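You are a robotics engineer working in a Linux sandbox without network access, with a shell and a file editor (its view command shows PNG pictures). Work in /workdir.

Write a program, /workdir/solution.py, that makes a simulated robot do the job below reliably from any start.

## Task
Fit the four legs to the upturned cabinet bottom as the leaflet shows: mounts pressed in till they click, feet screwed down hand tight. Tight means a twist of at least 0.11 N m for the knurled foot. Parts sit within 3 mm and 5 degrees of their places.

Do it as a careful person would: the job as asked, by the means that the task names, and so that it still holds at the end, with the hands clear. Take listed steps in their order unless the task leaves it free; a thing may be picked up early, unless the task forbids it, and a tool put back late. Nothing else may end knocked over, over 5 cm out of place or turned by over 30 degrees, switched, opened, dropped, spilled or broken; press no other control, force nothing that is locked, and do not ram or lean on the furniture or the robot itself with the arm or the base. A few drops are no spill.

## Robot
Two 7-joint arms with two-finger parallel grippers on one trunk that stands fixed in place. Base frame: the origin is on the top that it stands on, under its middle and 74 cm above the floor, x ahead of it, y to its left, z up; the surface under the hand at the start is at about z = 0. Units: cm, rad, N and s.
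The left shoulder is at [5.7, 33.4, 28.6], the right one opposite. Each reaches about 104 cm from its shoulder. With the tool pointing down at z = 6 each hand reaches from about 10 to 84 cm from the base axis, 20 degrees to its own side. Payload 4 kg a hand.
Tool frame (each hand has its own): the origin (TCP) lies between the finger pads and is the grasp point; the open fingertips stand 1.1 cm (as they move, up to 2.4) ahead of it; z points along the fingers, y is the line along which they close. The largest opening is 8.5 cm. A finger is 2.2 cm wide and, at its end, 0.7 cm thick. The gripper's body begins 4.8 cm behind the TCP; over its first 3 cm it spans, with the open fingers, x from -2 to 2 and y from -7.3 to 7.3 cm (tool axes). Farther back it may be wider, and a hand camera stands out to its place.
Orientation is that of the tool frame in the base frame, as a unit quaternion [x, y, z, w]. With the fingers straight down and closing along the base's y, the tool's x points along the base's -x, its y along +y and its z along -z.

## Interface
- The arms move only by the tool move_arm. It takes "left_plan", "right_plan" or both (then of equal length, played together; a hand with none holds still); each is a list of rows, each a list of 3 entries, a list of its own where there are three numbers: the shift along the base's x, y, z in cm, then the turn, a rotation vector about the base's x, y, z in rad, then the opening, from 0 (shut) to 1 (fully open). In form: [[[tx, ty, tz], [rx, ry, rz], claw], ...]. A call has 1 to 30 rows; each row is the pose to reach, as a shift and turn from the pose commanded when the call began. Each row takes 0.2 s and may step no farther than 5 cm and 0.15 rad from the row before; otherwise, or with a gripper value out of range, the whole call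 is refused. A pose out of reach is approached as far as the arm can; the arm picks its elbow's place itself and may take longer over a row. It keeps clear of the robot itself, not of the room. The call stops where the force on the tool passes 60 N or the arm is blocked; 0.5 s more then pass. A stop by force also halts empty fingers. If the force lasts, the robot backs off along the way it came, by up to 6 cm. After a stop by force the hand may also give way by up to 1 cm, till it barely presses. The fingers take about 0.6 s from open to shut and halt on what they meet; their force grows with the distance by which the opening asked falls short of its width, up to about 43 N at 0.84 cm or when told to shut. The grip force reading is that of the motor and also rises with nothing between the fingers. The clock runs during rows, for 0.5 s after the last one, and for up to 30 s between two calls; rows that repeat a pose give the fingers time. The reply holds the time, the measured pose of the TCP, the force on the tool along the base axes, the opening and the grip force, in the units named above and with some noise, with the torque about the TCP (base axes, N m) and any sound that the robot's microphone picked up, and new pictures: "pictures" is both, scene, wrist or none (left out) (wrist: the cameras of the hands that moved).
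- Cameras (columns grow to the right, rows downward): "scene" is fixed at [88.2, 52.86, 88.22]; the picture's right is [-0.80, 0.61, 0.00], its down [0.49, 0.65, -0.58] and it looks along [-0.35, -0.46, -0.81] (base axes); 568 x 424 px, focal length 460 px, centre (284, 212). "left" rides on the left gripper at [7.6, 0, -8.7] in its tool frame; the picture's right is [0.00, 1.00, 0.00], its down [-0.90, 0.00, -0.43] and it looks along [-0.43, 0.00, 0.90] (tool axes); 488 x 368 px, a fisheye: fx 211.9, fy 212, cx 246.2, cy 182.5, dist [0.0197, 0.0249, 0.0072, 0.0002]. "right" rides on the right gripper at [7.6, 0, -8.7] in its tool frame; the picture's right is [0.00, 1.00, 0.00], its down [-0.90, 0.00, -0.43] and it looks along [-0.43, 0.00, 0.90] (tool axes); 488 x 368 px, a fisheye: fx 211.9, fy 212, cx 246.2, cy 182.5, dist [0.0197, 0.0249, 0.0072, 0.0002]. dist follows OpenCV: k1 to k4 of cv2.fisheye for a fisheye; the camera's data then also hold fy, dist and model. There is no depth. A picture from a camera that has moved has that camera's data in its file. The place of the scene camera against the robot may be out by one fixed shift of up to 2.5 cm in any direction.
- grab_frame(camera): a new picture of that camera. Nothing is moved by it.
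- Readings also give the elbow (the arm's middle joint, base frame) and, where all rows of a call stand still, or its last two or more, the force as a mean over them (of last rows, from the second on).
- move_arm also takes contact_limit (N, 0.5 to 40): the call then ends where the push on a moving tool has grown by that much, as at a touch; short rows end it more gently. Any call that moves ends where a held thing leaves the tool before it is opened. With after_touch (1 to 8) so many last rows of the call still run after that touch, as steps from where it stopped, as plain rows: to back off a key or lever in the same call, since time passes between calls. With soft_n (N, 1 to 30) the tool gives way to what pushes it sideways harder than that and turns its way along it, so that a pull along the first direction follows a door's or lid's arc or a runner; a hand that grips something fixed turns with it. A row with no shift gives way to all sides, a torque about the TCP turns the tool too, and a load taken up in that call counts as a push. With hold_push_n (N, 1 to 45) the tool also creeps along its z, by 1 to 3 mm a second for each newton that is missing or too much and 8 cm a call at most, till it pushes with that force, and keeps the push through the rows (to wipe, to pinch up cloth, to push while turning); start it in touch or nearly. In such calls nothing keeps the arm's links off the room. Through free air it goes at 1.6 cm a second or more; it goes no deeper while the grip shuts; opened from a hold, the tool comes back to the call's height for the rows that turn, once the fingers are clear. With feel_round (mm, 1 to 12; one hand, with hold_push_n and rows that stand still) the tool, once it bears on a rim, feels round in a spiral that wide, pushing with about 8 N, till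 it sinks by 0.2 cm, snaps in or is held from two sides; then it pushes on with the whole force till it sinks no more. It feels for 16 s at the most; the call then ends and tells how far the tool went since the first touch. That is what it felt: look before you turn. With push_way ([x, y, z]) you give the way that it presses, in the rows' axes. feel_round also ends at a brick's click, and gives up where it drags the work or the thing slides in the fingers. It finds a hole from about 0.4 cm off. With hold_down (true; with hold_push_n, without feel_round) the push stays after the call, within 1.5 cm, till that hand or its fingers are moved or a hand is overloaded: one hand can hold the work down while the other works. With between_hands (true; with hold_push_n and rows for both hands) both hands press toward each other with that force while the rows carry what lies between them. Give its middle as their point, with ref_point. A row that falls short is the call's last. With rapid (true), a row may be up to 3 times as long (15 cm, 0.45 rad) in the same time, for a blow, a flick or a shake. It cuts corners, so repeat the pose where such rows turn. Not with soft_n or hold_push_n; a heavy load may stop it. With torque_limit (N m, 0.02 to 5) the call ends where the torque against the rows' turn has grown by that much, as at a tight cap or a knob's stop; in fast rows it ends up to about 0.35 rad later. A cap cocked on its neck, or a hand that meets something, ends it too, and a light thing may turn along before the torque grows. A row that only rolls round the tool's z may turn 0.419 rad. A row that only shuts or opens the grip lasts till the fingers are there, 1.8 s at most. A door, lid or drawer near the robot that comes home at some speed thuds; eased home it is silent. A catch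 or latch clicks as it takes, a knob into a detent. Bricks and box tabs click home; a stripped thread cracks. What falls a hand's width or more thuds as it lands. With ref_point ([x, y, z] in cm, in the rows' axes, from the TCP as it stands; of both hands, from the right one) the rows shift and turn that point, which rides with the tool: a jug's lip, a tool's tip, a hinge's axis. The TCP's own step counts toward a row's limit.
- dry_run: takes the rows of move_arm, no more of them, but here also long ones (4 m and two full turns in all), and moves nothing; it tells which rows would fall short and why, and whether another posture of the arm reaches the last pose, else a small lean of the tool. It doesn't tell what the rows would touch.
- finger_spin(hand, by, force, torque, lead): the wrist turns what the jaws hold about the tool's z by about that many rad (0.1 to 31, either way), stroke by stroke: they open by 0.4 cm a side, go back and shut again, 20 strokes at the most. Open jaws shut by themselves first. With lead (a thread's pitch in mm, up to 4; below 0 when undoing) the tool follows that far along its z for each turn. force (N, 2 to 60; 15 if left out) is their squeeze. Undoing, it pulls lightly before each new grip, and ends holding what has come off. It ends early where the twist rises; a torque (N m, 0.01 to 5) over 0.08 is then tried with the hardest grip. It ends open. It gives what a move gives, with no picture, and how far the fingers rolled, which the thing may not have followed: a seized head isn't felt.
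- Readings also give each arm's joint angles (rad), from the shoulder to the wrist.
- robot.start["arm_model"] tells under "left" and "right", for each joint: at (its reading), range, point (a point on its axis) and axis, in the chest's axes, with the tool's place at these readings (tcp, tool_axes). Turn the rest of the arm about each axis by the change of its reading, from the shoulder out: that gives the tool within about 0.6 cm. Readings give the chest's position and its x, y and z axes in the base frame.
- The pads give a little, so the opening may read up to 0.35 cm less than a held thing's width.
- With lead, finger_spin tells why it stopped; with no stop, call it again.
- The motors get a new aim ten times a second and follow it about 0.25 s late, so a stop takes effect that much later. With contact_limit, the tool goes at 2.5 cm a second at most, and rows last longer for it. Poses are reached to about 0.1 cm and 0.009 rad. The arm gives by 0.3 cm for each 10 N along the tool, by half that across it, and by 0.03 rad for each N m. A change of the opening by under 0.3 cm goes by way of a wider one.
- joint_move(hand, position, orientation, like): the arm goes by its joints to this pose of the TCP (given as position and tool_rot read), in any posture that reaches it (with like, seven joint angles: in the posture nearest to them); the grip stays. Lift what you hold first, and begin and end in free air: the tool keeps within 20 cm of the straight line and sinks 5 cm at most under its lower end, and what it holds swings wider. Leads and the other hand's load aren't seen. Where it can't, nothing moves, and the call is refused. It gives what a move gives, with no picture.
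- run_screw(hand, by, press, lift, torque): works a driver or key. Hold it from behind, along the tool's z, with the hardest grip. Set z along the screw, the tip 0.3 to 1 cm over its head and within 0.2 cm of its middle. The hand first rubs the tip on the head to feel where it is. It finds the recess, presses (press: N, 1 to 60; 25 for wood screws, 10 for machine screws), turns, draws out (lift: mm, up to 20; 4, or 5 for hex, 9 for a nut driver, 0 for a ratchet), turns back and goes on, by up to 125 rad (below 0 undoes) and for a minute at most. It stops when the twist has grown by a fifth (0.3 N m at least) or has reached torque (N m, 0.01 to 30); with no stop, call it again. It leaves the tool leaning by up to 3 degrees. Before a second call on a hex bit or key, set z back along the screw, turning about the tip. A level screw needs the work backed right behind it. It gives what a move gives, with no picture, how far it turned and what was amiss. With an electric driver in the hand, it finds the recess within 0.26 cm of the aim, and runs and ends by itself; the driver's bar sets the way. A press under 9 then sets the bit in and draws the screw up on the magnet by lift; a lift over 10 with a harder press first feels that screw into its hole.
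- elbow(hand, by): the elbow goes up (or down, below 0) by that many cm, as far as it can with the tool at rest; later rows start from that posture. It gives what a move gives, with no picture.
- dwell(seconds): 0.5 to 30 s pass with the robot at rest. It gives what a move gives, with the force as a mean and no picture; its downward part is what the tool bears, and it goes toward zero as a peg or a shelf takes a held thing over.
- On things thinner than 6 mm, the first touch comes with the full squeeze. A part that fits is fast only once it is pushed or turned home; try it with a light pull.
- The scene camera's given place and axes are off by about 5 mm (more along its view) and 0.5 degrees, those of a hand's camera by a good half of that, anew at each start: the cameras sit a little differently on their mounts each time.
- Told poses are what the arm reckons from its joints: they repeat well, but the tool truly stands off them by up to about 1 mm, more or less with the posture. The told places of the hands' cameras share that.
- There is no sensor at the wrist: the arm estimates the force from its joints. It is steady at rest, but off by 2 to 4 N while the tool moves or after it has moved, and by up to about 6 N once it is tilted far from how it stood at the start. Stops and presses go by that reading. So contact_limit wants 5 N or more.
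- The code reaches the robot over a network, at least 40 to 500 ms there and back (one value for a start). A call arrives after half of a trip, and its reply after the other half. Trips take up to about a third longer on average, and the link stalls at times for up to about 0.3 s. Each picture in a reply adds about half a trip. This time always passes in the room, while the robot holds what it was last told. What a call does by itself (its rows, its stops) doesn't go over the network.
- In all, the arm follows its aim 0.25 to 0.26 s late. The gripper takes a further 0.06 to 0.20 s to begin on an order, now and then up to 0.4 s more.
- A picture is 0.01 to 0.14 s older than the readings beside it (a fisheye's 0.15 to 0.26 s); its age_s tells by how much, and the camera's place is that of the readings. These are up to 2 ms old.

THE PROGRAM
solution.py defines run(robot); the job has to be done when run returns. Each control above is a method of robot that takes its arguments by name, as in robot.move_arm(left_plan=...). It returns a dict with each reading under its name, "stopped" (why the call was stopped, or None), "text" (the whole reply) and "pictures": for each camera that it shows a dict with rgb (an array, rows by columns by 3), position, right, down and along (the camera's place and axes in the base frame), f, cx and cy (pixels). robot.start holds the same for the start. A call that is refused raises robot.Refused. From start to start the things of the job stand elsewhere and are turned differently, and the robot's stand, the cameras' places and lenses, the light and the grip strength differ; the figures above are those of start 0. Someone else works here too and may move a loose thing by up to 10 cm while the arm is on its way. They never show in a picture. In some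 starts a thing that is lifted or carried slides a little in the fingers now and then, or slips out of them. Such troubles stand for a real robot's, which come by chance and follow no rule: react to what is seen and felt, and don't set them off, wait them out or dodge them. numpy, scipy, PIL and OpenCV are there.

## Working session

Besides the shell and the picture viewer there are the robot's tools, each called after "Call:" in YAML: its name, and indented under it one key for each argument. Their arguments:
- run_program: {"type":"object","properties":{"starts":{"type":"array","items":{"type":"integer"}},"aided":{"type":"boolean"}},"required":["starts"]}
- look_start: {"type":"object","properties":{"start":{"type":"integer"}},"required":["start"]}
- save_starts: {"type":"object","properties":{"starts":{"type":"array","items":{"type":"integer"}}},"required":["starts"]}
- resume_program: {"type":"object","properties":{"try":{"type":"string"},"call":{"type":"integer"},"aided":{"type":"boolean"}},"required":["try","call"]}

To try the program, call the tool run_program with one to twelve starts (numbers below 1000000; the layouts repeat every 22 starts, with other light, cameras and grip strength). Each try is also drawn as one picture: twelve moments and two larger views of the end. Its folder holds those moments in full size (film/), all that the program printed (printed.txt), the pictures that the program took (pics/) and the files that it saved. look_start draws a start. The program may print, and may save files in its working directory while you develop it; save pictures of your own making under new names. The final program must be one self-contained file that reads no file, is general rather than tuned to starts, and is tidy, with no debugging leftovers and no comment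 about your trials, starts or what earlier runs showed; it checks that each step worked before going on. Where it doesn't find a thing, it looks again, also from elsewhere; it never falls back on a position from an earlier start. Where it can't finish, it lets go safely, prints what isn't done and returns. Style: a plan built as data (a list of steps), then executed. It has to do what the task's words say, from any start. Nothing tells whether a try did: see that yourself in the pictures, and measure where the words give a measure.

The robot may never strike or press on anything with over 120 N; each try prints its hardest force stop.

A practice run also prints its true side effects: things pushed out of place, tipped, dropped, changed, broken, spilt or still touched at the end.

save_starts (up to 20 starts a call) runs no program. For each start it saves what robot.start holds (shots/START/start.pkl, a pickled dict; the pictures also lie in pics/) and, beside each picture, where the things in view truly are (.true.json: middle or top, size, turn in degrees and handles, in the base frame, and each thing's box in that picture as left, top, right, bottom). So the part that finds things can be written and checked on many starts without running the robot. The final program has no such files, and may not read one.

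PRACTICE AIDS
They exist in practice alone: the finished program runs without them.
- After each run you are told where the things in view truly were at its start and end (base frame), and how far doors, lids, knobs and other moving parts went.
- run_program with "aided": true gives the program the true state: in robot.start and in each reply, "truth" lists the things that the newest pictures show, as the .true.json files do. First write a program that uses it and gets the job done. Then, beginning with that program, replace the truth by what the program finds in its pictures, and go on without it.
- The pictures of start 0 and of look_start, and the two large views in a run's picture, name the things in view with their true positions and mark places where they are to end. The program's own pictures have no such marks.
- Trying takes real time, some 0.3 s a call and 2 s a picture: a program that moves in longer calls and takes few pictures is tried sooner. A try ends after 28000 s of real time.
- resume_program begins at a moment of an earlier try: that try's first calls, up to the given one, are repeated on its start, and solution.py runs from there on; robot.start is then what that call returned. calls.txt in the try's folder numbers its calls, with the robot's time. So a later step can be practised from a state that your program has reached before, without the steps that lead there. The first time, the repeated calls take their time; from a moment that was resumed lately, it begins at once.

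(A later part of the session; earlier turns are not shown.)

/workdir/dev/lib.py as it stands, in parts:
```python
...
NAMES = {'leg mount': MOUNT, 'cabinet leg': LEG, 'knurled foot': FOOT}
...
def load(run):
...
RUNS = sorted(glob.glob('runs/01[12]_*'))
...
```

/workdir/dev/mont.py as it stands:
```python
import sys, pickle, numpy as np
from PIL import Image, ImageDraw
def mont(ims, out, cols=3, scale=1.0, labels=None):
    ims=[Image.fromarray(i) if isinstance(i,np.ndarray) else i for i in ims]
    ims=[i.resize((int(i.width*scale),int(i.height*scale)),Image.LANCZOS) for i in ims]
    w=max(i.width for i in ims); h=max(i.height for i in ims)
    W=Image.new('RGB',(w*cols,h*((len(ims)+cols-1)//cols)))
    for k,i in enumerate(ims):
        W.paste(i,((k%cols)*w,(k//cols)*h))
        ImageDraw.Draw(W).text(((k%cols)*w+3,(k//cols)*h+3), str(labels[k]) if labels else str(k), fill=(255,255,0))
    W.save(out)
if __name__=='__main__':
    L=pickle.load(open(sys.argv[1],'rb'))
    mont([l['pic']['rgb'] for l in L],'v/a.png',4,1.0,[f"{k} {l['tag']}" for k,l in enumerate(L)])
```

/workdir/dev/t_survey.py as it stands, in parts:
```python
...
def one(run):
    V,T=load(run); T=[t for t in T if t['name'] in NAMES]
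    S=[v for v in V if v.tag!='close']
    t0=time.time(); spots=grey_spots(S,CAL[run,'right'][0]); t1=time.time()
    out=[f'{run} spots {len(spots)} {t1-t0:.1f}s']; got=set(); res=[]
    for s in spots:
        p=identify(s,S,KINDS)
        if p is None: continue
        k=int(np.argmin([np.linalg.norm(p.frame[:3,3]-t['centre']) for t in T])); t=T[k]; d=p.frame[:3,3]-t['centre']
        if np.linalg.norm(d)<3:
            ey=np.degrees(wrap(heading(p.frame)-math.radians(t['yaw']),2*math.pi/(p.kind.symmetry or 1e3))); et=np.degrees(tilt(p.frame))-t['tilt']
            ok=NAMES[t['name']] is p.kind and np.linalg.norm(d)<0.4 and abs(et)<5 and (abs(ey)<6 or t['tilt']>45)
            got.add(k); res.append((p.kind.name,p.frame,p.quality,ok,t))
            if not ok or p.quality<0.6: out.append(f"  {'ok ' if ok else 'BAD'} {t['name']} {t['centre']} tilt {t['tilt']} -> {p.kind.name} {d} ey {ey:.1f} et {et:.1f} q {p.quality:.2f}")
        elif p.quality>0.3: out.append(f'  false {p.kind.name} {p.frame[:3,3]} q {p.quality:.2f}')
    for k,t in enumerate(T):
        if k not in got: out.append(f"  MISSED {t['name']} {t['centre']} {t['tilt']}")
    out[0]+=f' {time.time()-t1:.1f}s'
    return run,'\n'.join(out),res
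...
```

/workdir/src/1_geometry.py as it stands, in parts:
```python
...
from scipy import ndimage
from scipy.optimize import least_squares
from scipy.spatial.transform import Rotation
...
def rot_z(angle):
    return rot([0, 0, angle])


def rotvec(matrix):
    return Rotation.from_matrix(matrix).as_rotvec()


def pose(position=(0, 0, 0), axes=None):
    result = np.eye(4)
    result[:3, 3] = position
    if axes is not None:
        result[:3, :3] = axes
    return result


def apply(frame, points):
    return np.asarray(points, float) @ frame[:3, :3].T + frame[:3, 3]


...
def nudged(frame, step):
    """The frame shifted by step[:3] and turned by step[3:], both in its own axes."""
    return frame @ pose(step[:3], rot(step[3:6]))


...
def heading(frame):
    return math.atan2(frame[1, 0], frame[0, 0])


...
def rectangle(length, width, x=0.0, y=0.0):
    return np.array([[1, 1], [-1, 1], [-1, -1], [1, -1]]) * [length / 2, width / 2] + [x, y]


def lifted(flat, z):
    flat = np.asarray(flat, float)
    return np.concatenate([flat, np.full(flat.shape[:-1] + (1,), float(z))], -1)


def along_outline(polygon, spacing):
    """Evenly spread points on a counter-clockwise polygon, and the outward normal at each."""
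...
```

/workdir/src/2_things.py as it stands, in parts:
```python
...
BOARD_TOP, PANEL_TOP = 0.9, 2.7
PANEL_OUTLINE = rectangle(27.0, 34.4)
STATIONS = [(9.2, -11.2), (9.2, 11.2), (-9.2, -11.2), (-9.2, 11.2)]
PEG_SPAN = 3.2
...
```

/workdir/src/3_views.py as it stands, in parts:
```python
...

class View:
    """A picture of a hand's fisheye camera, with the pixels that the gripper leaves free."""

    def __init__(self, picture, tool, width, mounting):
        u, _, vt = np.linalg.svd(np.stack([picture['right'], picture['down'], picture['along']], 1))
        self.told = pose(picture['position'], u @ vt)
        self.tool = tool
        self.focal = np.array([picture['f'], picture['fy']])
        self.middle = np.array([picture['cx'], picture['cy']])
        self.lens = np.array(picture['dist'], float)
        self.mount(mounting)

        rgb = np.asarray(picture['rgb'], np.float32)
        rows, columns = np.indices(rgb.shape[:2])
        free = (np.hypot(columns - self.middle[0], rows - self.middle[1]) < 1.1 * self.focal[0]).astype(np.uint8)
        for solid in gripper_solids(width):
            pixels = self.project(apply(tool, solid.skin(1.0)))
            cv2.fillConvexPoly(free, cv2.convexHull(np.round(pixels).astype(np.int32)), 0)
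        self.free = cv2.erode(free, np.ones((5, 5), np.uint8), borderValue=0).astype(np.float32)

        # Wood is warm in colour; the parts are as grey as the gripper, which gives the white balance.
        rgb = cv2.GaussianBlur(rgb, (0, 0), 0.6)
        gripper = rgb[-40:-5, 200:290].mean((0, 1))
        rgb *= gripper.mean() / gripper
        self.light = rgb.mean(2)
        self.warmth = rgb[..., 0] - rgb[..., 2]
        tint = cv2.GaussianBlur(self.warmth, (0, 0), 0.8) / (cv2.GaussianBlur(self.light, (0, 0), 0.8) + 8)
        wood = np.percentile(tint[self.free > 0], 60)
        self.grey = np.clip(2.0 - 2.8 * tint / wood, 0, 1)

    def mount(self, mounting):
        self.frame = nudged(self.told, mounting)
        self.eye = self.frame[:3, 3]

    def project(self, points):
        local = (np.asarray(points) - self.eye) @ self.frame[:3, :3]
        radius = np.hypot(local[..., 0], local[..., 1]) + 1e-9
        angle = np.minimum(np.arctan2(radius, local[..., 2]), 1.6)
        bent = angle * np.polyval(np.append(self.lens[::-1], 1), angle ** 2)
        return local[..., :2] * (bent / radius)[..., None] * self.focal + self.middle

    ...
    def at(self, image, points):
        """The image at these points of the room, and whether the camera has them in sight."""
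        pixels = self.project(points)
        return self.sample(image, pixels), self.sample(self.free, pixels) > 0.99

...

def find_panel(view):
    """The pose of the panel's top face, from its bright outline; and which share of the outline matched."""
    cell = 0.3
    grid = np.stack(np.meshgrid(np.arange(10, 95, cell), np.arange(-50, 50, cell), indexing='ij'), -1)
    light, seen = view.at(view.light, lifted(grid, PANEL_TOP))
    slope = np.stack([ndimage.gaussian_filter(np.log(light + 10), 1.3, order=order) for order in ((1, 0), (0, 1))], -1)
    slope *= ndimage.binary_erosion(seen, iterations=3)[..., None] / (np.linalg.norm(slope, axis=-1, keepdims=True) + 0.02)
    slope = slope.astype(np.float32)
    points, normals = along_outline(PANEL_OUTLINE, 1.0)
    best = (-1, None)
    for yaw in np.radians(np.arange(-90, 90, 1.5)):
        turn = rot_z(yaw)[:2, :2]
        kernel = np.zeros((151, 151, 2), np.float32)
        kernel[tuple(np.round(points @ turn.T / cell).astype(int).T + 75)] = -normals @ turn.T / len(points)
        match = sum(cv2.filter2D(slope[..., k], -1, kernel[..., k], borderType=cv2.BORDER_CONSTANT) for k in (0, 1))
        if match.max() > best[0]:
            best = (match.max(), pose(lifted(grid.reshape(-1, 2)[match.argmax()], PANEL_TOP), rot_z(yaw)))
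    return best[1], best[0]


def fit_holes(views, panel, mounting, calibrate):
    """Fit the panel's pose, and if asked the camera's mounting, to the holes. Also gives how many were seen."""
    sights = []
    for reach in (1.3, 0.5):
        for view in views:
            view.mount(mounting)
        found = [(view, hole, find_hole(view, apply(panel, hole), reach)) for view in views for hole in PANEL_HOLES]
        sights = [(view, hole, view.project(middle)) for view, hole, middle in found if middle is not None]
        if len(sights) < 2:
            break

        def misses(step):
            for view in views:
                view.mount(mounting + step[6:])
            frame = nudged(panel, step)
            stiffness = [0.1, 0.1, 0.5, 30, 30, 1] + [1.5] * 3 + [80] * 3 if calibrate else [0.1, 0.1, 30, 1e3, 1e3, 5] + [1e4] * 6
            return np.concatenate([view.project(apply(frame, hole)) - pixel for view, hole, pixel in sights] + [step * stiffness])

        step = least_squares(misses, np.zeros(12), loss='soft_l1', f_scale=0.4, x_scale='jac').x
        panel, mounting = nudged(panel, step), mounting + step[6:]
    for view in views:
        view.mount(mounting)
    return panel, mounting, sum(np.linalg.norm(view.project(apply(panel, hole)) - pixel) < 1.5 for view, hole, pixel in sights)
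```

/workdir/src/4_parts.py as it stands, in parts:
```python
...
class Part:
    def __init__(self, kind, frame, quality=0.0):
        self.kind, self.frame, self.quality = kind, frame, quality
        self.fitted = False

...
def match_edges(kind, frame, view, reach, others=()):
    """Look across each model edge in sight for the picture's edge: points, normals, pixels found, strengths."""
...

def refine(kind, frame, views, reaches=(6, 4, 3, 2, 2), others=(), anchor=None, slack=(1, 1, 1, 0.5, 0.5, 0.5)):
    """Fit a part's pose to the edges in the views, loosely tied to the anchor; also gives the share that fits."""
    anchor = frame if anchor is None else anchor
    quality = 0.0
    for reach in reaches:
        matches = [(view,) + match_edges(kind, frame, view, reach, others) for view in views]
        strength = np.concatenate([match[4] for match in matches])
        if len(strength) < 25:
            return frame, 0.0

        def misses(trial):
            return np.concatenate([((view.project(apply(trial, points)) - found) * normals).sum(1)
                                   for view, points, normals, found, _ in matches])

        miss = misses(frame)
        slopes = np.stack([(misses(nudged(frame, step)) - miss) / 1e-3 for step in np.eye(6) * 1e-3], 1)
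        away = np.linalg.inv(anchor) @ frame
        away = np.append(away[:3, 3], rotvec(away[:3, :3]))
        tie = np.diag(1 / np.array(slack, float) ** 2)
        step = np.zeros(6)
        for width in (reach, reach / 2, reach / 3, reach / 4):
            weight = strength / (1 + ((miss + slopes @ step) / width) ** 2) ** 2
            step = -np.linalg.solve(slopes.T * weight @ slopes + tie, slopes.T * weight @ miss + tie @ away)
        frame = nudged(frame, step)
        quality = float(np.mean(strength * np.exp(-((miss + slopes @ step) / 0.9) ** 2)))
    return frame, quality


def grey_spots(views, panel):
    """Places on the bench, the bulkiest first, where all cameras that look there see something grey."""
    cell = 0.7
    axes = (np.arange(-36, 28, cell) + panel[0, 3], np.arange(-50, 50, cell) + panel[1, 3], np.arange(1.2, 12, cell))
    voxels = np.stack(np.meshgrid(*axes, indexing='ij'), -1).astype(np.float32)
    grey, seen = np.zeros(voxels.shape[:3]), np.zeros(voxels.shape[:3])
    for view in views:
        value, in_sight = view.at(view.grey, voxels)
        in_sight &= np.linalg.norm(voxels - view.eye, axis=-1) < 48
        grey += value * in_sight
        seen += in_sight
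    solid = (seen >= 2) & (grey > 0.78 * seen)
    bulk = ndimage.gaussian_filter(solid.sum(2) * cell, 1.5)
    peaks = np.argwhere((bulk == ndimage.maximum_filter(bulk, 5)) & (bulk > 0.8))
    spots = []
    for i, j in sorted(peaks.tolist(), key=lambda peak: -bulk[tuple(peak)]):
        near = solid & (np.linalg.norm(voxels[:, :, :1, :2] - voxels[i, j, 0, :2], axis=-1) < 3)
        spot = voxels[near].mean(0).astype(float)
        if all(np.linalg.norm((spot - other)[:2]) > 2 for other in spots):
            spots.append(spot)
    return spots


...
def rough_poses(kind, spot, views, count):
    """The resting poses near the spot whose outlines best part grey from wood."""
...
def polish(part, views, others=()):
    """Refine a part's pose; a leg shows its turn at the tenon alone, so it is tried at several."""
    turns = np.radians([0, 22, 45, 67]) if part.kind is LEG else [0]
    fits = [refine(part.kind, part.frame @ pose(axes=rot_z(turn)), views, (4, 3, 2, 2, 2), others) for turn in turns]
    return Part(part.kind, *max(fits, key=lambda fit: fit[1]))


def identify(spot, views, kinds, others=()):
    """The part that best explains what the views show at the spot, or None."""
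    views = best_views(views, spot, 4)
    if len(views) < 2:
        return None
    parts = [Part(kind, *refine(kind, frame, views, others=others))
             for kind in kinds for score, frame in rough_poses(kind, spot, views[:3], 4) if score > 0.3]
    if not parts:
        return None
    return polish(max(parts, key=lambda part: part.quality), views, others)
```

View /workdir/v/a.png

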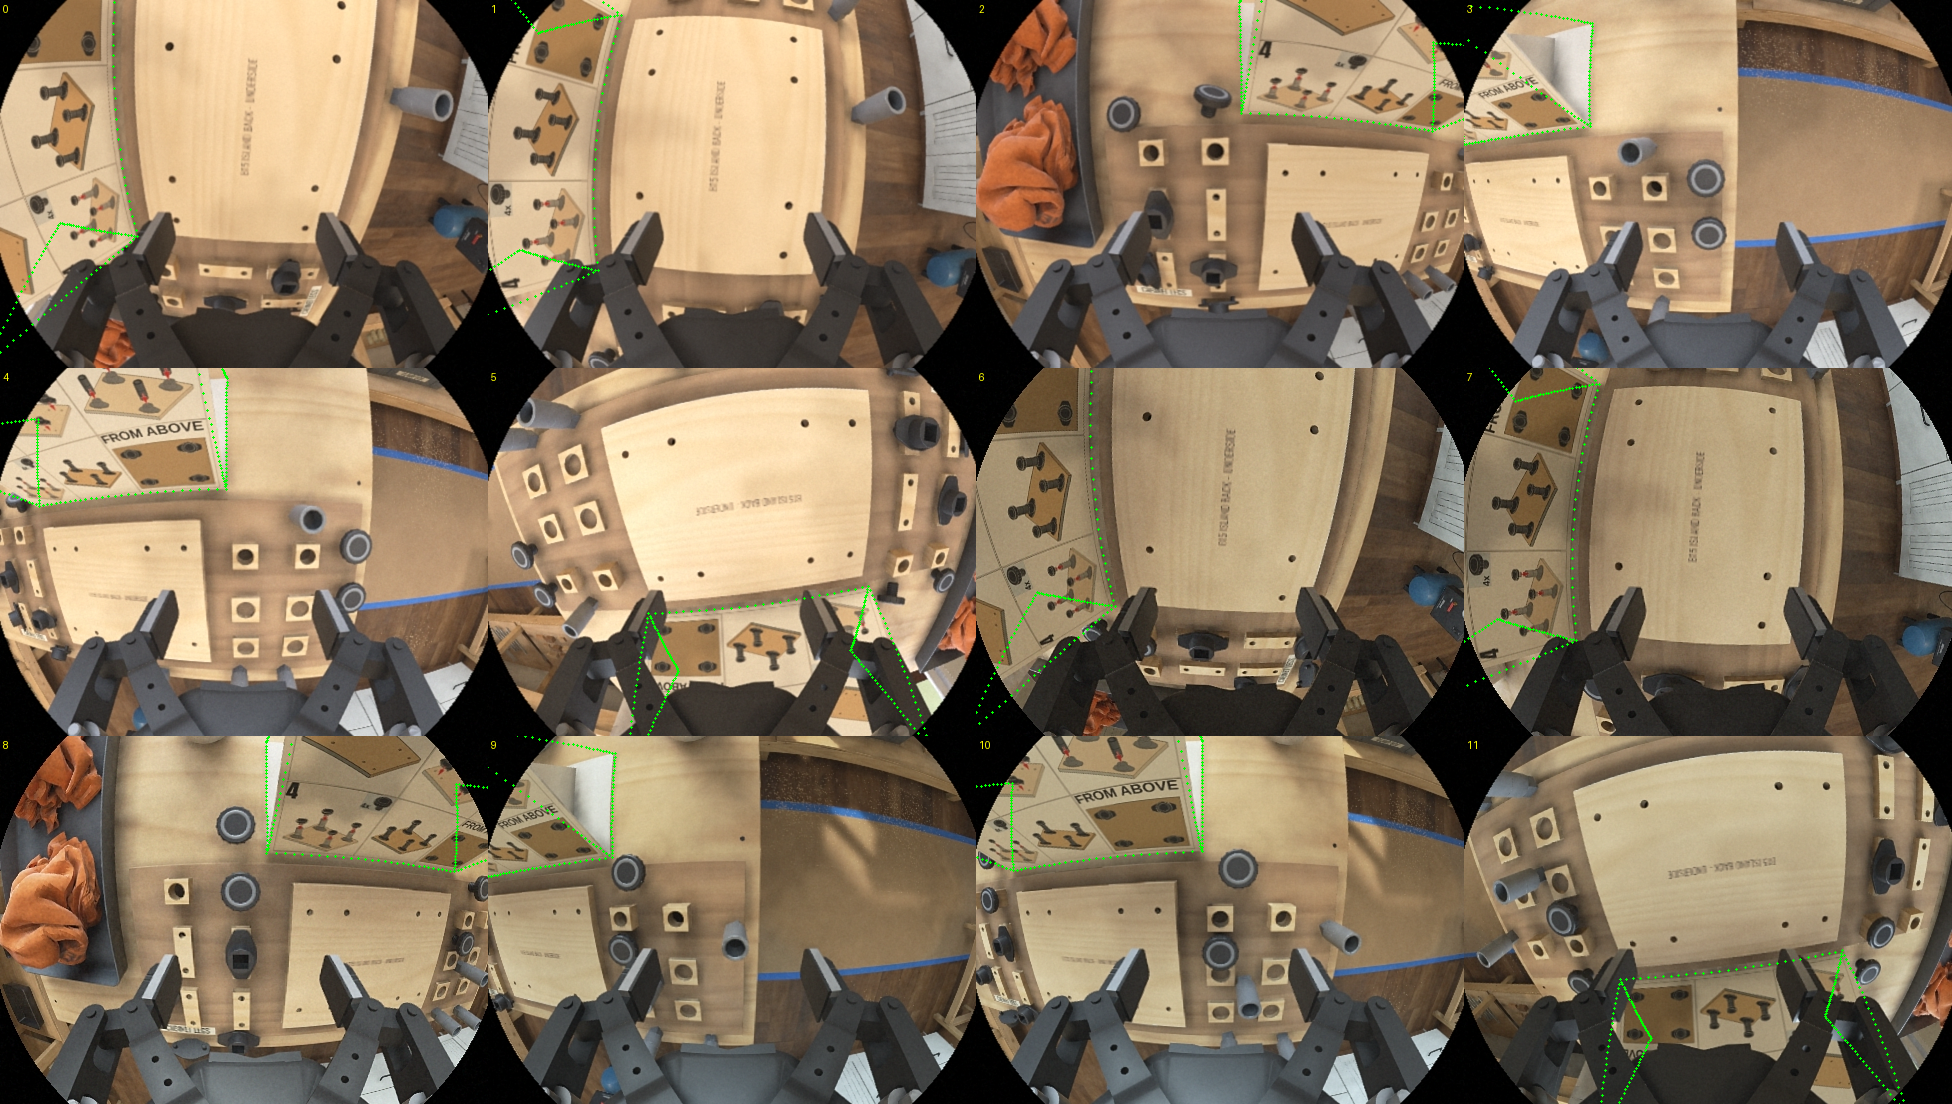

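```bash
cd /workdir && python - <<'EOF'
s=open('src/3_views.py').read()
a=s.index('def find_panel'); b=s.index('def fit_holes')
s=s[:a]+'''def find_outline(views, image, outline, z, yaws):
    """The level pose at which image(view) best rises into the outline, and how well that fits (0 to 1)."""
    cell = 0.3
    grid = np.stack(np.meshgrid(np.arange(0, 95, cell), np.arange(-55, 55, cell), indexing='ij'), -1)
    slopes, count = 0, 0
    for view in views:
        level, seen = view.at(image(view), lifted(grid, z))
        seen = ndimage.binary_erosion(seen, iterations=3)[..., None]
        slope = np.stack([ndimage.gaussian_filter(level, 1.3, order=order) for order in ((1, 0), (0, 1))], -1)
        slopes, count = slopes + seen * slope / (np.linalg.norm(slope, axis=-1, keepdims=True) + 0.02), count + seen
    slopes = (slopes / np.maximum(count, 1)).astype(np.float32)
    points, normals = along_outline(outline, 1.0)
    best = (None, -1)
    for yaw in np.radians(yaws):
        turn = rot_z(yaw)[:2, :2]
        kernel = np.zeros((161, 161, 2), np.float32)
        kernel[tuple(np.round(points @ turn.T / cell).astype(int).T + 80)] = -normals @ turn.T / len(points)
        match = sum(cv2.filter2D(slopes[..., k], -1, kernel[..., k], borderType=cv2.BORDER_CONSTANT) for k in (0, 1))
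        if match.max() > best[1]:
            best = (pose(lifted(grid.reshape(-1, 2)[match.argmax()], z), rot_z(yaw)), match.max())
    return best


def find_panel(views):
    return find_outline(views, lambda view: np.log(view.light + 10), PANEL_OUTLINE, PANEL_TOP, np.arange(-90, 90, 1.5))


def find_leaflet(views):
    return find_outline(views, lambda view: -np.minimum(view.tint, 1.2), LEAFLET_BASE, 0, np.arange(-45, 45, 1.0))


'''+s[b:]
s=s.replace('''        wood = np.percentile(tint[self.free > 0], 60)
        self.grey = np.clip(2.0 - 2.8 * tint / wood, 0, 1)
''','''        self.tint = tint / np.percentile(tint[self.free > 0], 60)
        self.grey = np.clip(np.minimum(2.0 - 2.8 * self.tint, 3.0 + 4 * self.tint), 0, 1)
''')
open('src/3_views.py','w').write(s)
s=open('src/2_things.py').read()
s=s.replace("STATIONS =","LEAFLET_BASE = rectangle(19.3, 42.0)\nSTATIONS =")
open('src/2_things.py','w').write(s)

s=open('src/4_parts.py').read()
a=s.index('def refine'); b=s.index('def grey_spots')
s=s[:a]+'''def refine(kind, frame, views, reaches=(6, 4, 3, 2, 2), others=(), anchor=None, slack=(1, 1, 1, 0.5, 0.5, 0.5)):
    """Fit a part's pose to the edges in the views, tied to the anchor by the slack in the part's axes."""
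    anchor = frame if anchor is None else anchor
    # With several views, each may sit a fraction of a pixel off, since the arm's told poses are not exact.
    tie = np.diag(np.append(1 / np.array(slack, float) ** 2, np.full(2 * len(views), 10.0 if len(views) > 1 else 1e6)))
    for reach in reaches:
        matches = [(view,) + match_edges(kind, frame, view, reach, others) for view in views]
        strength = np.concatenate([match[4] for match in matches])
        if len(strength) < 25:
            return Part(kind, frame)

        def misses(trial):
            return np.concatenate([((view.project(apply(trial, points)) - found) * normals).sum(1)
                                   for view, points, normals, found, _ in matches])

        miss = misses(frame)
        slopes = np.hstack([np.stack([(misses(nudged(frame, step)) - miss) / 1e-3 for step in np.eye(6) * 1e-3], 1),
                            block_diag(*[match[2] for match in matches])])
        away = np.linalg.inv(anchor) @ frame
        away = np.concatenate([away[:3, 3], rotvec(away[:3, :3]), np.zeros(2 * len(views))])
        step = np.zeros(len(away))
        for width in (reach, reach / 2, reach / 3, reach / 3):
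            weight = strength / (1 + ((miss + slopes @ step) / width) ** 2) ** 2
            step = -np.linalg.solve(slopes.T * weight @ slopes + tie, slopes.T * weight @ miss + tie @ away)
        frame = nudged(frame, step)
    agreement = strength * np.exp(-((miss + slopes @ step) / 0.8) ** 2)
    return Part(kind, frame, agreement.mean(), (agreement - 0.4).sum())


'''+s[b:]
s=s.replace('''    def __init__(self, kind, frame, quality=0.0):
        self.kind, self.frame, self.quality = kind, frame, quality
''','''    """A part as last seen. Quality is the share of its edges that the pictures bore out; evidence, their number."""

    def __init__(self, kind, frame, quality=0.0, evidence=-math.inf):
        self.kind, self.frame, self.quality, self.evidence = kind, frame, quality, evidence
''')
s=s.replace("return Part(part.kind, *max(fits, key=lambda fit: fit[1]))","return max(fits, key=lambda fit: fit.quality)")
s=s.replace('''    parts = [Part(kind, *refine(kind, frame, views, others=others))
             for kind in kinds for score, frame in rough_poses(kind, spot, views[:3], 4) if score > 0.3]
    if not parts:
        return None
    return polish(max(parts, key=lambda part: part.quality), views, others)
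''','''    parts = [refine(kind, frame, views, others=others)
             for kind in kinds for score, frame in rough_poses(kind, spot, views[:3], 5) if score > 0.35]
    parts = [part for part in parts if -0.6 < apply(part.frame, part.kind.corners)[:, 2].min() < 3.2]
    if not parts:
        return None
    return polish(max(parts, key=lambda part: part.evidence), views, others)
''')
s=s.replace("np.arange(-50, 50, cell) + panel[1, 3]","np.arange(-47, 47, cell) + panel[1, 3]")
open('src/4_parts.py','w').write(s)
s=open('src/1_geometry.py').read()
s=s.replace("from scipy.optimize","from scipy.linalg import block_diag\nfrom scipy.optimize")
open('src/1_geometry.py','w').write(s)
s=open('dev/t_survey.py').read()
s=s.replace("V,T=load(run); T=","V,T=load(run); lt=[t for t in T if t['name']=='leg leaflet'][0]; T=")
s=s.replace("    for s in spots:","    F,q=find_leaflet([v for v in V if v.tag=='survey']); out[0]+=f\" leaflet {F[:2,3]-lt['centre'][:2]} {np.degrees(heading(F))+90-lt['yaw']:.0f} q {q:.2f}\"\n    for s in spots:")
s=s.replace("p.quality>0.3:","p.quality>0.4:").replace("q {p.quality:.2f}","q {p.quality:.2f} {p.evidence:.0f}")
open('dev/t_survey.py','w').write(s)
EOF
OMP_NUM_THREADS=1 OPENBLAS_NUM_THREADS=1 python dev/t_survey.py
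```

```text
runs/011_start0 spots 22 0.6s leaflet [-0.1  0.2] -1 q 0.51 19.1s
  BAD cabinet leg [63.3, 30.8, 5.2] tilt 0 -> leg [-0.15  0.12  1.16] ey 36.3 et 179.0 q 0.53 41
  BAD cabinet leg [37.4, 31.0, 5.2] tilt 0 -> leg [-0.12  0.09 -0.17] ey 7.6 et 0.1 q 0.86 139
runs/011_start12 spots 18 0.6s leaflet [0.  0.1] -1 q 0.55 16.6s
  BAD knurled foot [35.0, 22.1, 2.0] tilt 0 -> foot [-0.05 -0.06  2.65] ey -0.1 et 178.9 q 0.80 109
runs/011_start18 spots 15 0.6s leaflet [ 0.  -0.2] -1 q 0.67 11.6s
  BAD leg mount [59.9, -46.2, 2.4] tilt 8 -> foot [-0.01  1.25  0.26] ey 0.1 et 43.8 q 0.23 -85
  BAD cabinet leg [23.2, 23.0, 1.6] tilt 90 -> leg [-0.05 -0.07  0.26] ey 8.8 et 5.4 q 0.67 49
  BAD knurled foot [29.0, -34.2, 2.0] tilt 0 -> foot [0.64 0.7  0.79] ey 0.0 et 51.5 q 0.38 -9
  MISSED cabinet leg [67.6, 9.4, 4.3] 0
  MISSED leg mount [57.7, -27.0, 3.1] 0
  MISSED leg mount [59.2, -32.8, 2.8] 29
  MISSED leg mount [45.9, -27.0, 3.1] 0
  MISSED knurled foot [38.1, -42.9, 2.9] 0
  MISSED knurled foot [45.6, 24.3, 2.9] 0
runs/011_start2 spots 20 0.6s leaflet [-0.1 -0. ] 0 q 0.63 17.0s
runs/011_start3 spots 25 0.6s leaflet [-0.3 -0.2] -1 q 0.63 20.1s
  BAD leg mount [71.7, -27.0, 2.2] tilt 37 -> foot [-0.06 -0.05  0.48] ey 0.1 et 125.0 q 0.30 -23
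runs/011_start6 spots 17 0.6s leaflet [-0.1  0.1] -1 q 0.48 14.2s
runs/012_start23 spots 17 0.6s leaflet [ 6.4 27.1] 10 q 0.36 14.6s
  BAD leg mount [70.1, -26.0, 2.4] tilt 8 -> foot [0.37 0.09 0.24] ey 0.1 et 154.9 q 0.33 -22
  MISSED cabinet leg [32.8, 24.8, 4.3] 0
  MISSED cabinet leg [72.8, 4.8, 4.3] 0
runs/012_start26 spots 21 0.6s leaflet [-0.1  0.1] 0 q 0.64 17.3s
  BAD leg mount [31.6, -35.5, 2.0] tilt 0 -> foot [ 0.66 -1.07  0.61] ey -0.1 et 52.5 q 0.25 -50
  MISSED leg mount [73.0, -7.7, 2.0] 0
runs/012_start27 spots 24 0.6s leaflet [0.  0.1] 0 q 0.65 19.9s
  ok  cabinet leg [72.1, 29.4, 4.3] tilt 0 -> leg [-0.14  0.12 -0.14] ey 1.8 et 0.7 q 0.52 52
runs/012_start29 spots 25 0.5s leaflet [ 0.1 -0.2] 0 q 0.69 19.7s
runs/012_start30 spots 30 0.6s leaflet [0.1 0.1] 0 q 0.63 25.5s
  ok  cabinet leg [73.9, 36.0, 4.3] tilt 0 -> leg [-0.13 -0.06 -0.05] ey 0.3 et 0.9 q 0.53 56
runs/012_start32 spots 21 0.6s leaflet [0.  0.1] 0 q 0.47 20.8s
  ok  cabinet leg [68.9, 34.0, 5.2] tilt 0 -> leg [ 0.02  0.17 -0.19] ey -0.2 et 0.3 q 0.59 87
  BAD cabinet leg [44.2, 45.5, 5.2] tilt 0 -> leg [-0.05  0.16 -0.25] ey -9.8 et 0.1 q 0.73 117
runs/012_start33 spots 20 0.6s leaflet [-0.  -0.3] 0 q 0.64 20.9s
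  MISSED leg mount [50.9, -22.0, 3.1] 0
  MISSED leg mount [71.3, -20.2, 2.4] 8
runs/012_start35 spots 19 0.6s leaflet [ 0.  -0.1] -1 q 0.51 17.7s
runs/012_start36 spots 18 0.6s leaflet [ 1.7 -0.2] 0 q 0.41 18.2s
  ok  cabinet leg [67.6, 35.4, 4.3] tilt 0 -> leg [-0.22 -0.21 -0.02] ey -0.1 et 0.6 q 0.59 85
runs/012_start41 spots 20 0.6s leaflet [ 0.  -0.1] 0 q 0.52 19.4s
runs/012_start43 spots 24 0.6s leaflet [ 0.1 -0. ] 0 q 0.69 20.6s
runs/012_start47 spots 21 0.7s leaflet [0.  0.1] 0 q 0.58 16.2s
  BAD leg mount [71.7, -27.0, 2.2] tilt 37 -> foot [-0.2   0.94 -0.49] ey 0.1 et 24.6 q 0.29 -38
```

```bash
cd /workdir && cat > dev/t_tint.py <<'EOF'
from lib import *
for run in RUNS:
    V,T=load(run); s=''
    for h in ('right','left'):
        a=[];w=[];g=[]
        for v in V:
            if v.hand!=h: continue
            rgb=cv2.GaussianBlur(v.rgb.astype(np.float32),(0,0),1); raw=(rgb[...,0]-rgb[...,2])/(rgb.mean(2)+8)
            w.append(np.percentile(raw[v.free>0],60)); g.append(raw[-40:-5,200:290].mean())
            for t in T:
                if t['name'] in NAMES and np.linalg.norm(v.eye-t['centre'])<35:
                    P=np.array(t['centre'])+np.vstack([np.eye(3),-np.eye(3)])*.6
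                    x,ok=v.at(raw,P); y,_=v.at(v.tint,P)
                    if ok.all(): a.append((np.median(x),np.median(y)))
        a=np.array(a); s+=f" | wood {np.percentile(w,[0,100])} grip {np.percentile(g,[0,100])} raw {np.percentile(a[:,0],[5,50,95])} n {np.percentile(a[:,1],[5,95])}"
    print(run[9:],s)
EOF
python dev/t_tint.py
```

```text
start0  | wood [0.36 0.4 ] grip [-0.14  0.14] raw [-0.04 -0.    0.05] n [0.15 0.34] | wood [0.47 0.55] grip [-0.06  0.27] raw [0.05 0.11 0.14] n [-0.04  0.34]
start12  | wood [0.28 0.3 ] grip [-0.22  0.08] raw [-0.15 -0.08 -0.03] n [0.05 0.29] | wood [0.28 0.32] grip [-0.21  0.03] raw [-0.14 -0.09 -0.04] n [-0.24  0.3 ]
start18  | wood [0.32 0.48] grip [-0.18  0.33] raw [0.11 0.13 0.16] n [-0.88  2.03] | wood [0.38 0.54] grip [-0.18  0.26] raw [0.07 0.12 0.14] n [-1.19  0.4 ]
start2  | wood [0.42 0.5 ] grip [-0.08  0.28] raw [0.07 0.11 0.14] n [-0.78  0.35] | wood [0.45 0.58] grip [-0.05  0.31] raw [0.1  0.14 0.17] n [-1.03  0.35]
start3  | wood [0.33 0.53] grip [-0.02  0.34] raw [0.08 0.15 0.18] n [-0.2   2.86] | wood [0.38 0.46] grip [-0.06  0.23] raw [0.04 0.07 0.14] n [-0.59  0.28]
start6  | wood [0.28 0.36] grip [-0.18  0.11] raw [-0.09 -0.05  0.03] n [0.09 0.35] | wood [0.32 0.38] grip [-0.15  0.16] raw [-0.11 -0.03  0.09] n [0.05 0.41]
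start23  | wood [0.33 0.42] grip [-0.13  0.25] raw [-0.1   0.06  0.16] n [-1.74  0.45] | wood [0.37 0.48] grip [-0.13  0.24] raw [-0.11  0.07  0.27] n [-0.85  0.64]
start26  | wood [0.31 0.47] grip [-0.11  0.28] raw [0.04 0.08 0.09] n [-6.89  0.3 ] | wood [0.51 0.67] grip [0.1  0.47] raw [0.22 0.25 0.32] n [-0.78  0.31]
start27  | wood [0.39 0.46] grip [-0.07  0.17] raw [-0.02  0.02  0.05] n [-0.4   0.15] | wood [0.33 0.37] grip [-0.17  0.11] raw [-0.17 -0.08  0.02] n [-0.16  0.23]
start29  | wood [0.3  0.34] grip [-0.11  0.08] raw [-0.11 -0.05 -0.01] n [-0.08  0.16] | wood [0.36 0.43] grip [-0.07  0.16] raw [-0.08 -0.02  0.05] n [-0.09  0.21]
start30  | wood [0.32 0.39] grip [-0.07  0.14] raw [-0.06 -0.01  0.09] n [-0.47  0.19] | wood [0.33 0.42] grip [-0.08  0.16] raw [-0.06 -0.02  0.1 ] n [-0.56  0.23]
start32  | wood [0.34 0.42] grip [-0.03  0.13] raw [-0.02  0.01  0.05] n [-0.57  0.08] | wood [0.37 0.45] grip [-0.01  0.22] raw [-0.04  0.01  0.09] n [-0.16  0.18]
start33  | wood [0.31 0.45] grip [-0.15  0.29] raw [0.04 0.1  0.14] n [0.02 0.37] | wood [0.4  0.54] grip [-0.03  0.32] raw [0.03 0.12 0.28] n [-0.06  0.44]
start35  | wood [0.37 0.46] grip [-0.13  0.24] raw [0.01 0.07 0.14] n [-0.79  0.34] | wood [0.38 0.5 ] grip [-0.12  0.25] raw [-0.01  0.06  0.14] n [-0.82  0.38]
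start36  | wood [0.38 0.41] grip [-0.07  0.19] raw [-0.08  0.03  0.1 ] n [-0.13  0.28] | wood [0.32 0.45] grip [-0.15  0.12] raw [-0.16 -0.06  0.01] n [-0.08  0.25]
start41  | wood [0.44 0.49] grip [0.04 0.3 ] raw [0.08 0.12 0.17] n [-0.01  0.27] | wood [0.41 0.49] grip [-0.01  0.22] raw [0.02 0.06 0.14] n [-0.04  0.32]
start43  | wood [0.36 0.44] grip [-0.06  0.13] raw [-0.09 -0.    0.06] n [-0.61  0.13] | wood [0.34 0.38] grip [-0.17  0.17] raw [-0.13 -0.07  0.1 ] n [-0.5   0.32]
start47  | wood [0.41 0.49] grip [-0.04  0.25] raw [-0.04  0.09  0.17] n [-0.67  0.39] | wood [0.37 0.44] grip [-0.09  0.21] raw [-0.05  0.01  0.06] n [-0.61  0.28]
```

```bash
cd /workdir && python - <<'EOF'
s=open('src/3_views.py').read()
a=s.index("        # Wood is warm"); b=s.index("    def mount(self")
s=s[:a]+'''        # Most of any picture is wood, whose red-to-blue ratio lies a fixed step above that of the grey parts.
        rgb = cv2.GaussianBlur(rgb, (0, 0), 0.6)
        soft = np.log(cv2.GaussianBlur(rgb, (0, 0), 0.8) + 6)
        ratio = soft[..., 0] - soft[..., 2]
        neutral = np.median(ratio[self.free > 0]) - WOOD_TINT
        self.light = rgb.mean(2)
        self.warmth = rgb[..., 0] * math.exp(-neutral / 2) - rgb[..., 2] * math.exp(neutral / 2)
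        self.tint = (ratio - neutral) / WOOD_TINT
        self.grey = np.clip(np.minimum(2.0 - 2.8 * self.tint, 3.0 + 2 * self.tint), 0, 1)

'''+s[b:]
s=s.replace("class View:","WOOD_TINT = 0.35\n\n\nclass View:")
open('src/3_views.py','w').write(s)
EOF
cat > dev/t_tint.py <<'EOF'
from lib import *
for run in RUNS:
    V,T=load(run); s=''
    for h in ('right','left'):
        a=[];w=[];g=[]
        for v in V:
            if v.hand!=h: continue
            w.append(np.percentile(v.tint[v.free>0],[30]))
            for t in T:
                if t['name'] in NAMES and np.linalg.norm(v.eye-t['centre'])<35:
                    P=np.array(t['centre'])+np.vstack([np.eye(3),-np.eye(3)])*.6
                    y,ok=v.at(v.tint,P)
                    if ok.all(): a.append(np.median(y))
        s+=f" | wood30 {np.percentile(w,[0,50])} parts {np.percentile(a,[0,5,50,95,100])}"
    print(run[9:],s)
EOF
python dev/t_tint.py; OMP_NUM_THREADS=1 OPENBLAS_NUM_THREADS=1 python dev/t_survey.py
```

```text
start0  | wood30 [0.86 0.92] parts [-0.19 -0.18 -0.07  0.11  0.14] | wood30 [0.9  0.92] parts [-0.47 -0.35 -0.2  -0.06 -0.05]
start12  | wood30 [0.86 0.92] parts [-0.39 -0.3  -0.02  0.04  0.08] | wood30 [0.9  0.93] parts [-0.32 -0.28 -0.15 -0.01 -0.01]
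start18  | wood30 [0.46 0.73] parts [-0.    0.01  0.12  0.5   0.55] | wood30 [0.65 0.72] parts [-0.4  -0.34 -0.13  0.36  0.4 ]
start2  | wood30 [0.68 0.88] parts [-0.23 -0.16 -0.06  0.21  0.22] | wood30 [0.79 0.85] parts [-0.37 -0.35 -0.15  0.13  0.18]
start3  | wood30 [0.42 0.69] parts [-0.33 -0.2  -0.01  0.55  0.63] | wood30 [0.73 0.8 ] parts [-0.19 -0.19 -0.11  0.23  0.32]
start6  | wood30 [0.76 0.89] parts [-0.27 -0.26 -0.09  0.12  0.2 ] | wood30 [0.84 0.88] parts [-0.51 -0.41 -0.18  0.21  0.4 ]
start23  | wood30 [0.7  0.86] parts [-0.33 -0.3   0.04  0.32  0.56] | wood30 [0.79 0.88] parts [-0.76 -0.65 -0.15  0.46  0.58]
start26  | wood30 [0.46 0.77] parts [-0.15 -0.14  0.02  0.41  0.45] | wood30 [0.64 0.75] parts [-0.3  -0.28 -0.11  0.33  0.4 ]
start27  | wood30 [0.78 0.87] parts [-0.32 -0.32 -0.16  0.    0.08] | wood30 [0.87 0.92] parts [-0.48 -0.43 -0.19  0.04  0.34]
start29  | wood30 [0.84 0.88] parts [-0.25 -0.24 -0.08  0.06  0.07] | wood30 [0.86 0.89] parts [-0.42 -0.41 -0.26  0.02  0.1 ]
start30  | wood30 [0.14 0.88] parts [-0.24 -0.21 -0.05  0.32  0.49] | wood30 [0.82 0.86] parts [-0.42 -0.33 -0.11  0.37  0.5 ]
start32  | wood30 [0.82 0.88] parts [-0.25 -0.18 -0.08  0.09  0.14] | wood30 [0.85 0.9 ] parts [-0.39 -0.37 -0.17  0.11  0.27]
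start33  | wood30 [0.54 0.8 ] parts [-0.25 -0.11  0.08  0.2   0.76] | wood30 [0.63 0.75] parts [-0.46 -0.4  -0.17  0.44  0.79]
start35  | wood30 [0.71 0.84] parts [-0.72 -0.27 -0.05  0.19  0.46] | wood30 [0.82 0.88] parts [-0.5  -0.44 -0.16  0.12  0.38]
start36  | wood30 [0.84 0.91] parts [-0.44 -0.44 -0.09  0.16  0.19] | wood30 [0.83 0.92] parts [-0.59 -0.57 -0.24  0.04  0.23]
start41  | wood30 [0.82 0.88] parts [-0.2  -0.15 -0.02  0.1   0.13] | wood30 [0.82 0.92] parts [-0.3  -0.28 -0.2   0.08  0.19]
start43  | wood30 [0.69 0.85] parts [-0.37 -0.28 -0.22 -0.04  0.26] | wood30 [0.81 0.92] parts [-0.4  -0.37 -0.22  0.26  0.4 ]
start47  | wood30 [0.73 0.89] parts [-0.54 -0.53 -0.06  0.2   0.39] | wood30 [0.79 0.86] parts [-0.44 -0.39 -0.18 -0.04 -0.03]
runs/011_start0 spots 25 0.6s leaflet [-0.1  0.2] -1 q 0.54 23.6s
  BAD cabinet leg [37.4, 31.0, 5.2] tilt 0 -> leg [-0.13  0.08 -0.17] ey 6.5 et 0.3 q 0.84 161
runs/011_start12 spots 20 0.6s leaflet [ 0.  -0.2] -1 q 0.61 22.2s
runs/011_start18 spots 27 0.6s leaflet [ 0.  -0.2] -1 q 0.74 23.7s
runs/011_start2 spots 26 0.6s leaflet [-0.1 -0. ] -1 q 0.68 26.4s
runs/011_start3 spots 27 0.6s leaflet [-0.3 -0.2] -1 q 0.67 27.1s
runs/011_start6 spots 17 0.6s leaflet [-0.1  0.1] -1 q 0.52 17.5s
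runs/012_start23 spots 23 0.6s leaflet [ 6.4 27.1] 10 q 0.43 22.4s
  BAD cabinet leg [72.8, 4.8, 4.3] tilt 0 -> leg [ 0.17  0.11 -0.39] ey 2.4 et 0.5 q 0.64 115
runs/012_start26 spots 28 0.6s leaflet [-0.1  0.1] 0 q 0.69 26.3s
runs/012_start27 spots 24 0.6s leaflet [0.  0.1] 0 q 0.69 24.0s
  ok  cabinet leg [72.1, 29.4, 4.3] tilt 0 -> leg [-0.14  0.12 -0.12] ey 2.0 et 0.7 q 0.54 61
runs/012_start29 spots 24 0.6s leaflet [ 0.1 -0.2] 0 q 0.73 26.0s
runs/012_start30 spots 29 0.8s leaflet [0.1 0.1] 1 q 0.65 28.9s
  ok  cabinet leg [73.9, 36.0, 4.3] tilt 0 -> leg [-0.11 -0.06 -0.06] ey 0.8 et 0.7 q 0.54 61
runs/012_start32 spots 19 0.6s leaflet [0.  0.1] 0 q 0.49 21.9s
runs/012_start33 spots 25 0.6s leaflet [-0.  -0.3] 0 q 0.70 22.4s
runs/012_start35 spots 28 0.6s leaflet [ 0.  -0.1] -1 q 0.55 23.9s
runs/012_start36 spots 23 0.6s leaflet [ 1.4 -0.2] -3 q 0.44 20.7s
runs/012_start41 spots 21 0.6s leaflet [ 0.  -0.1] 1 q 0.55 18.3s
runs/012_start43 spots 25 0.5s leaflet [ 0.1 -0. ] 0 q 0.73 18.1s
runs/012_start47 spots 23 0.4s leaflet [0.  0.1] 0 q 0.63 15.1s
  BAD leg mount [71.7, -27.0, 2.2] tilt 37 -> foot [ 0.23  0.63 -0.6 ] ey 0.2 et 18.6 q 0.27 -42
```

```bash
cd /workdir && cat > dev/t_g.py <<'EOF'
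from lib import *
ims=[]
for run,ks in [('runs/012_start47',(5,6)),('runs/012_start23',(8,21)),('runs/012_start33',(5,18))]:
    V,T=load(run)
    for k in ks:
        v=V[k]; ims+= [v.rgb[:290], np.repeat((v.grey*255*(0.4+0.6*v.free)).astype(np.uint8)[:290,:,None],3,2)]
mont(ims,'v/a.png',4)
EOF
python dev/t_g.py
```

```text
(no output)
```

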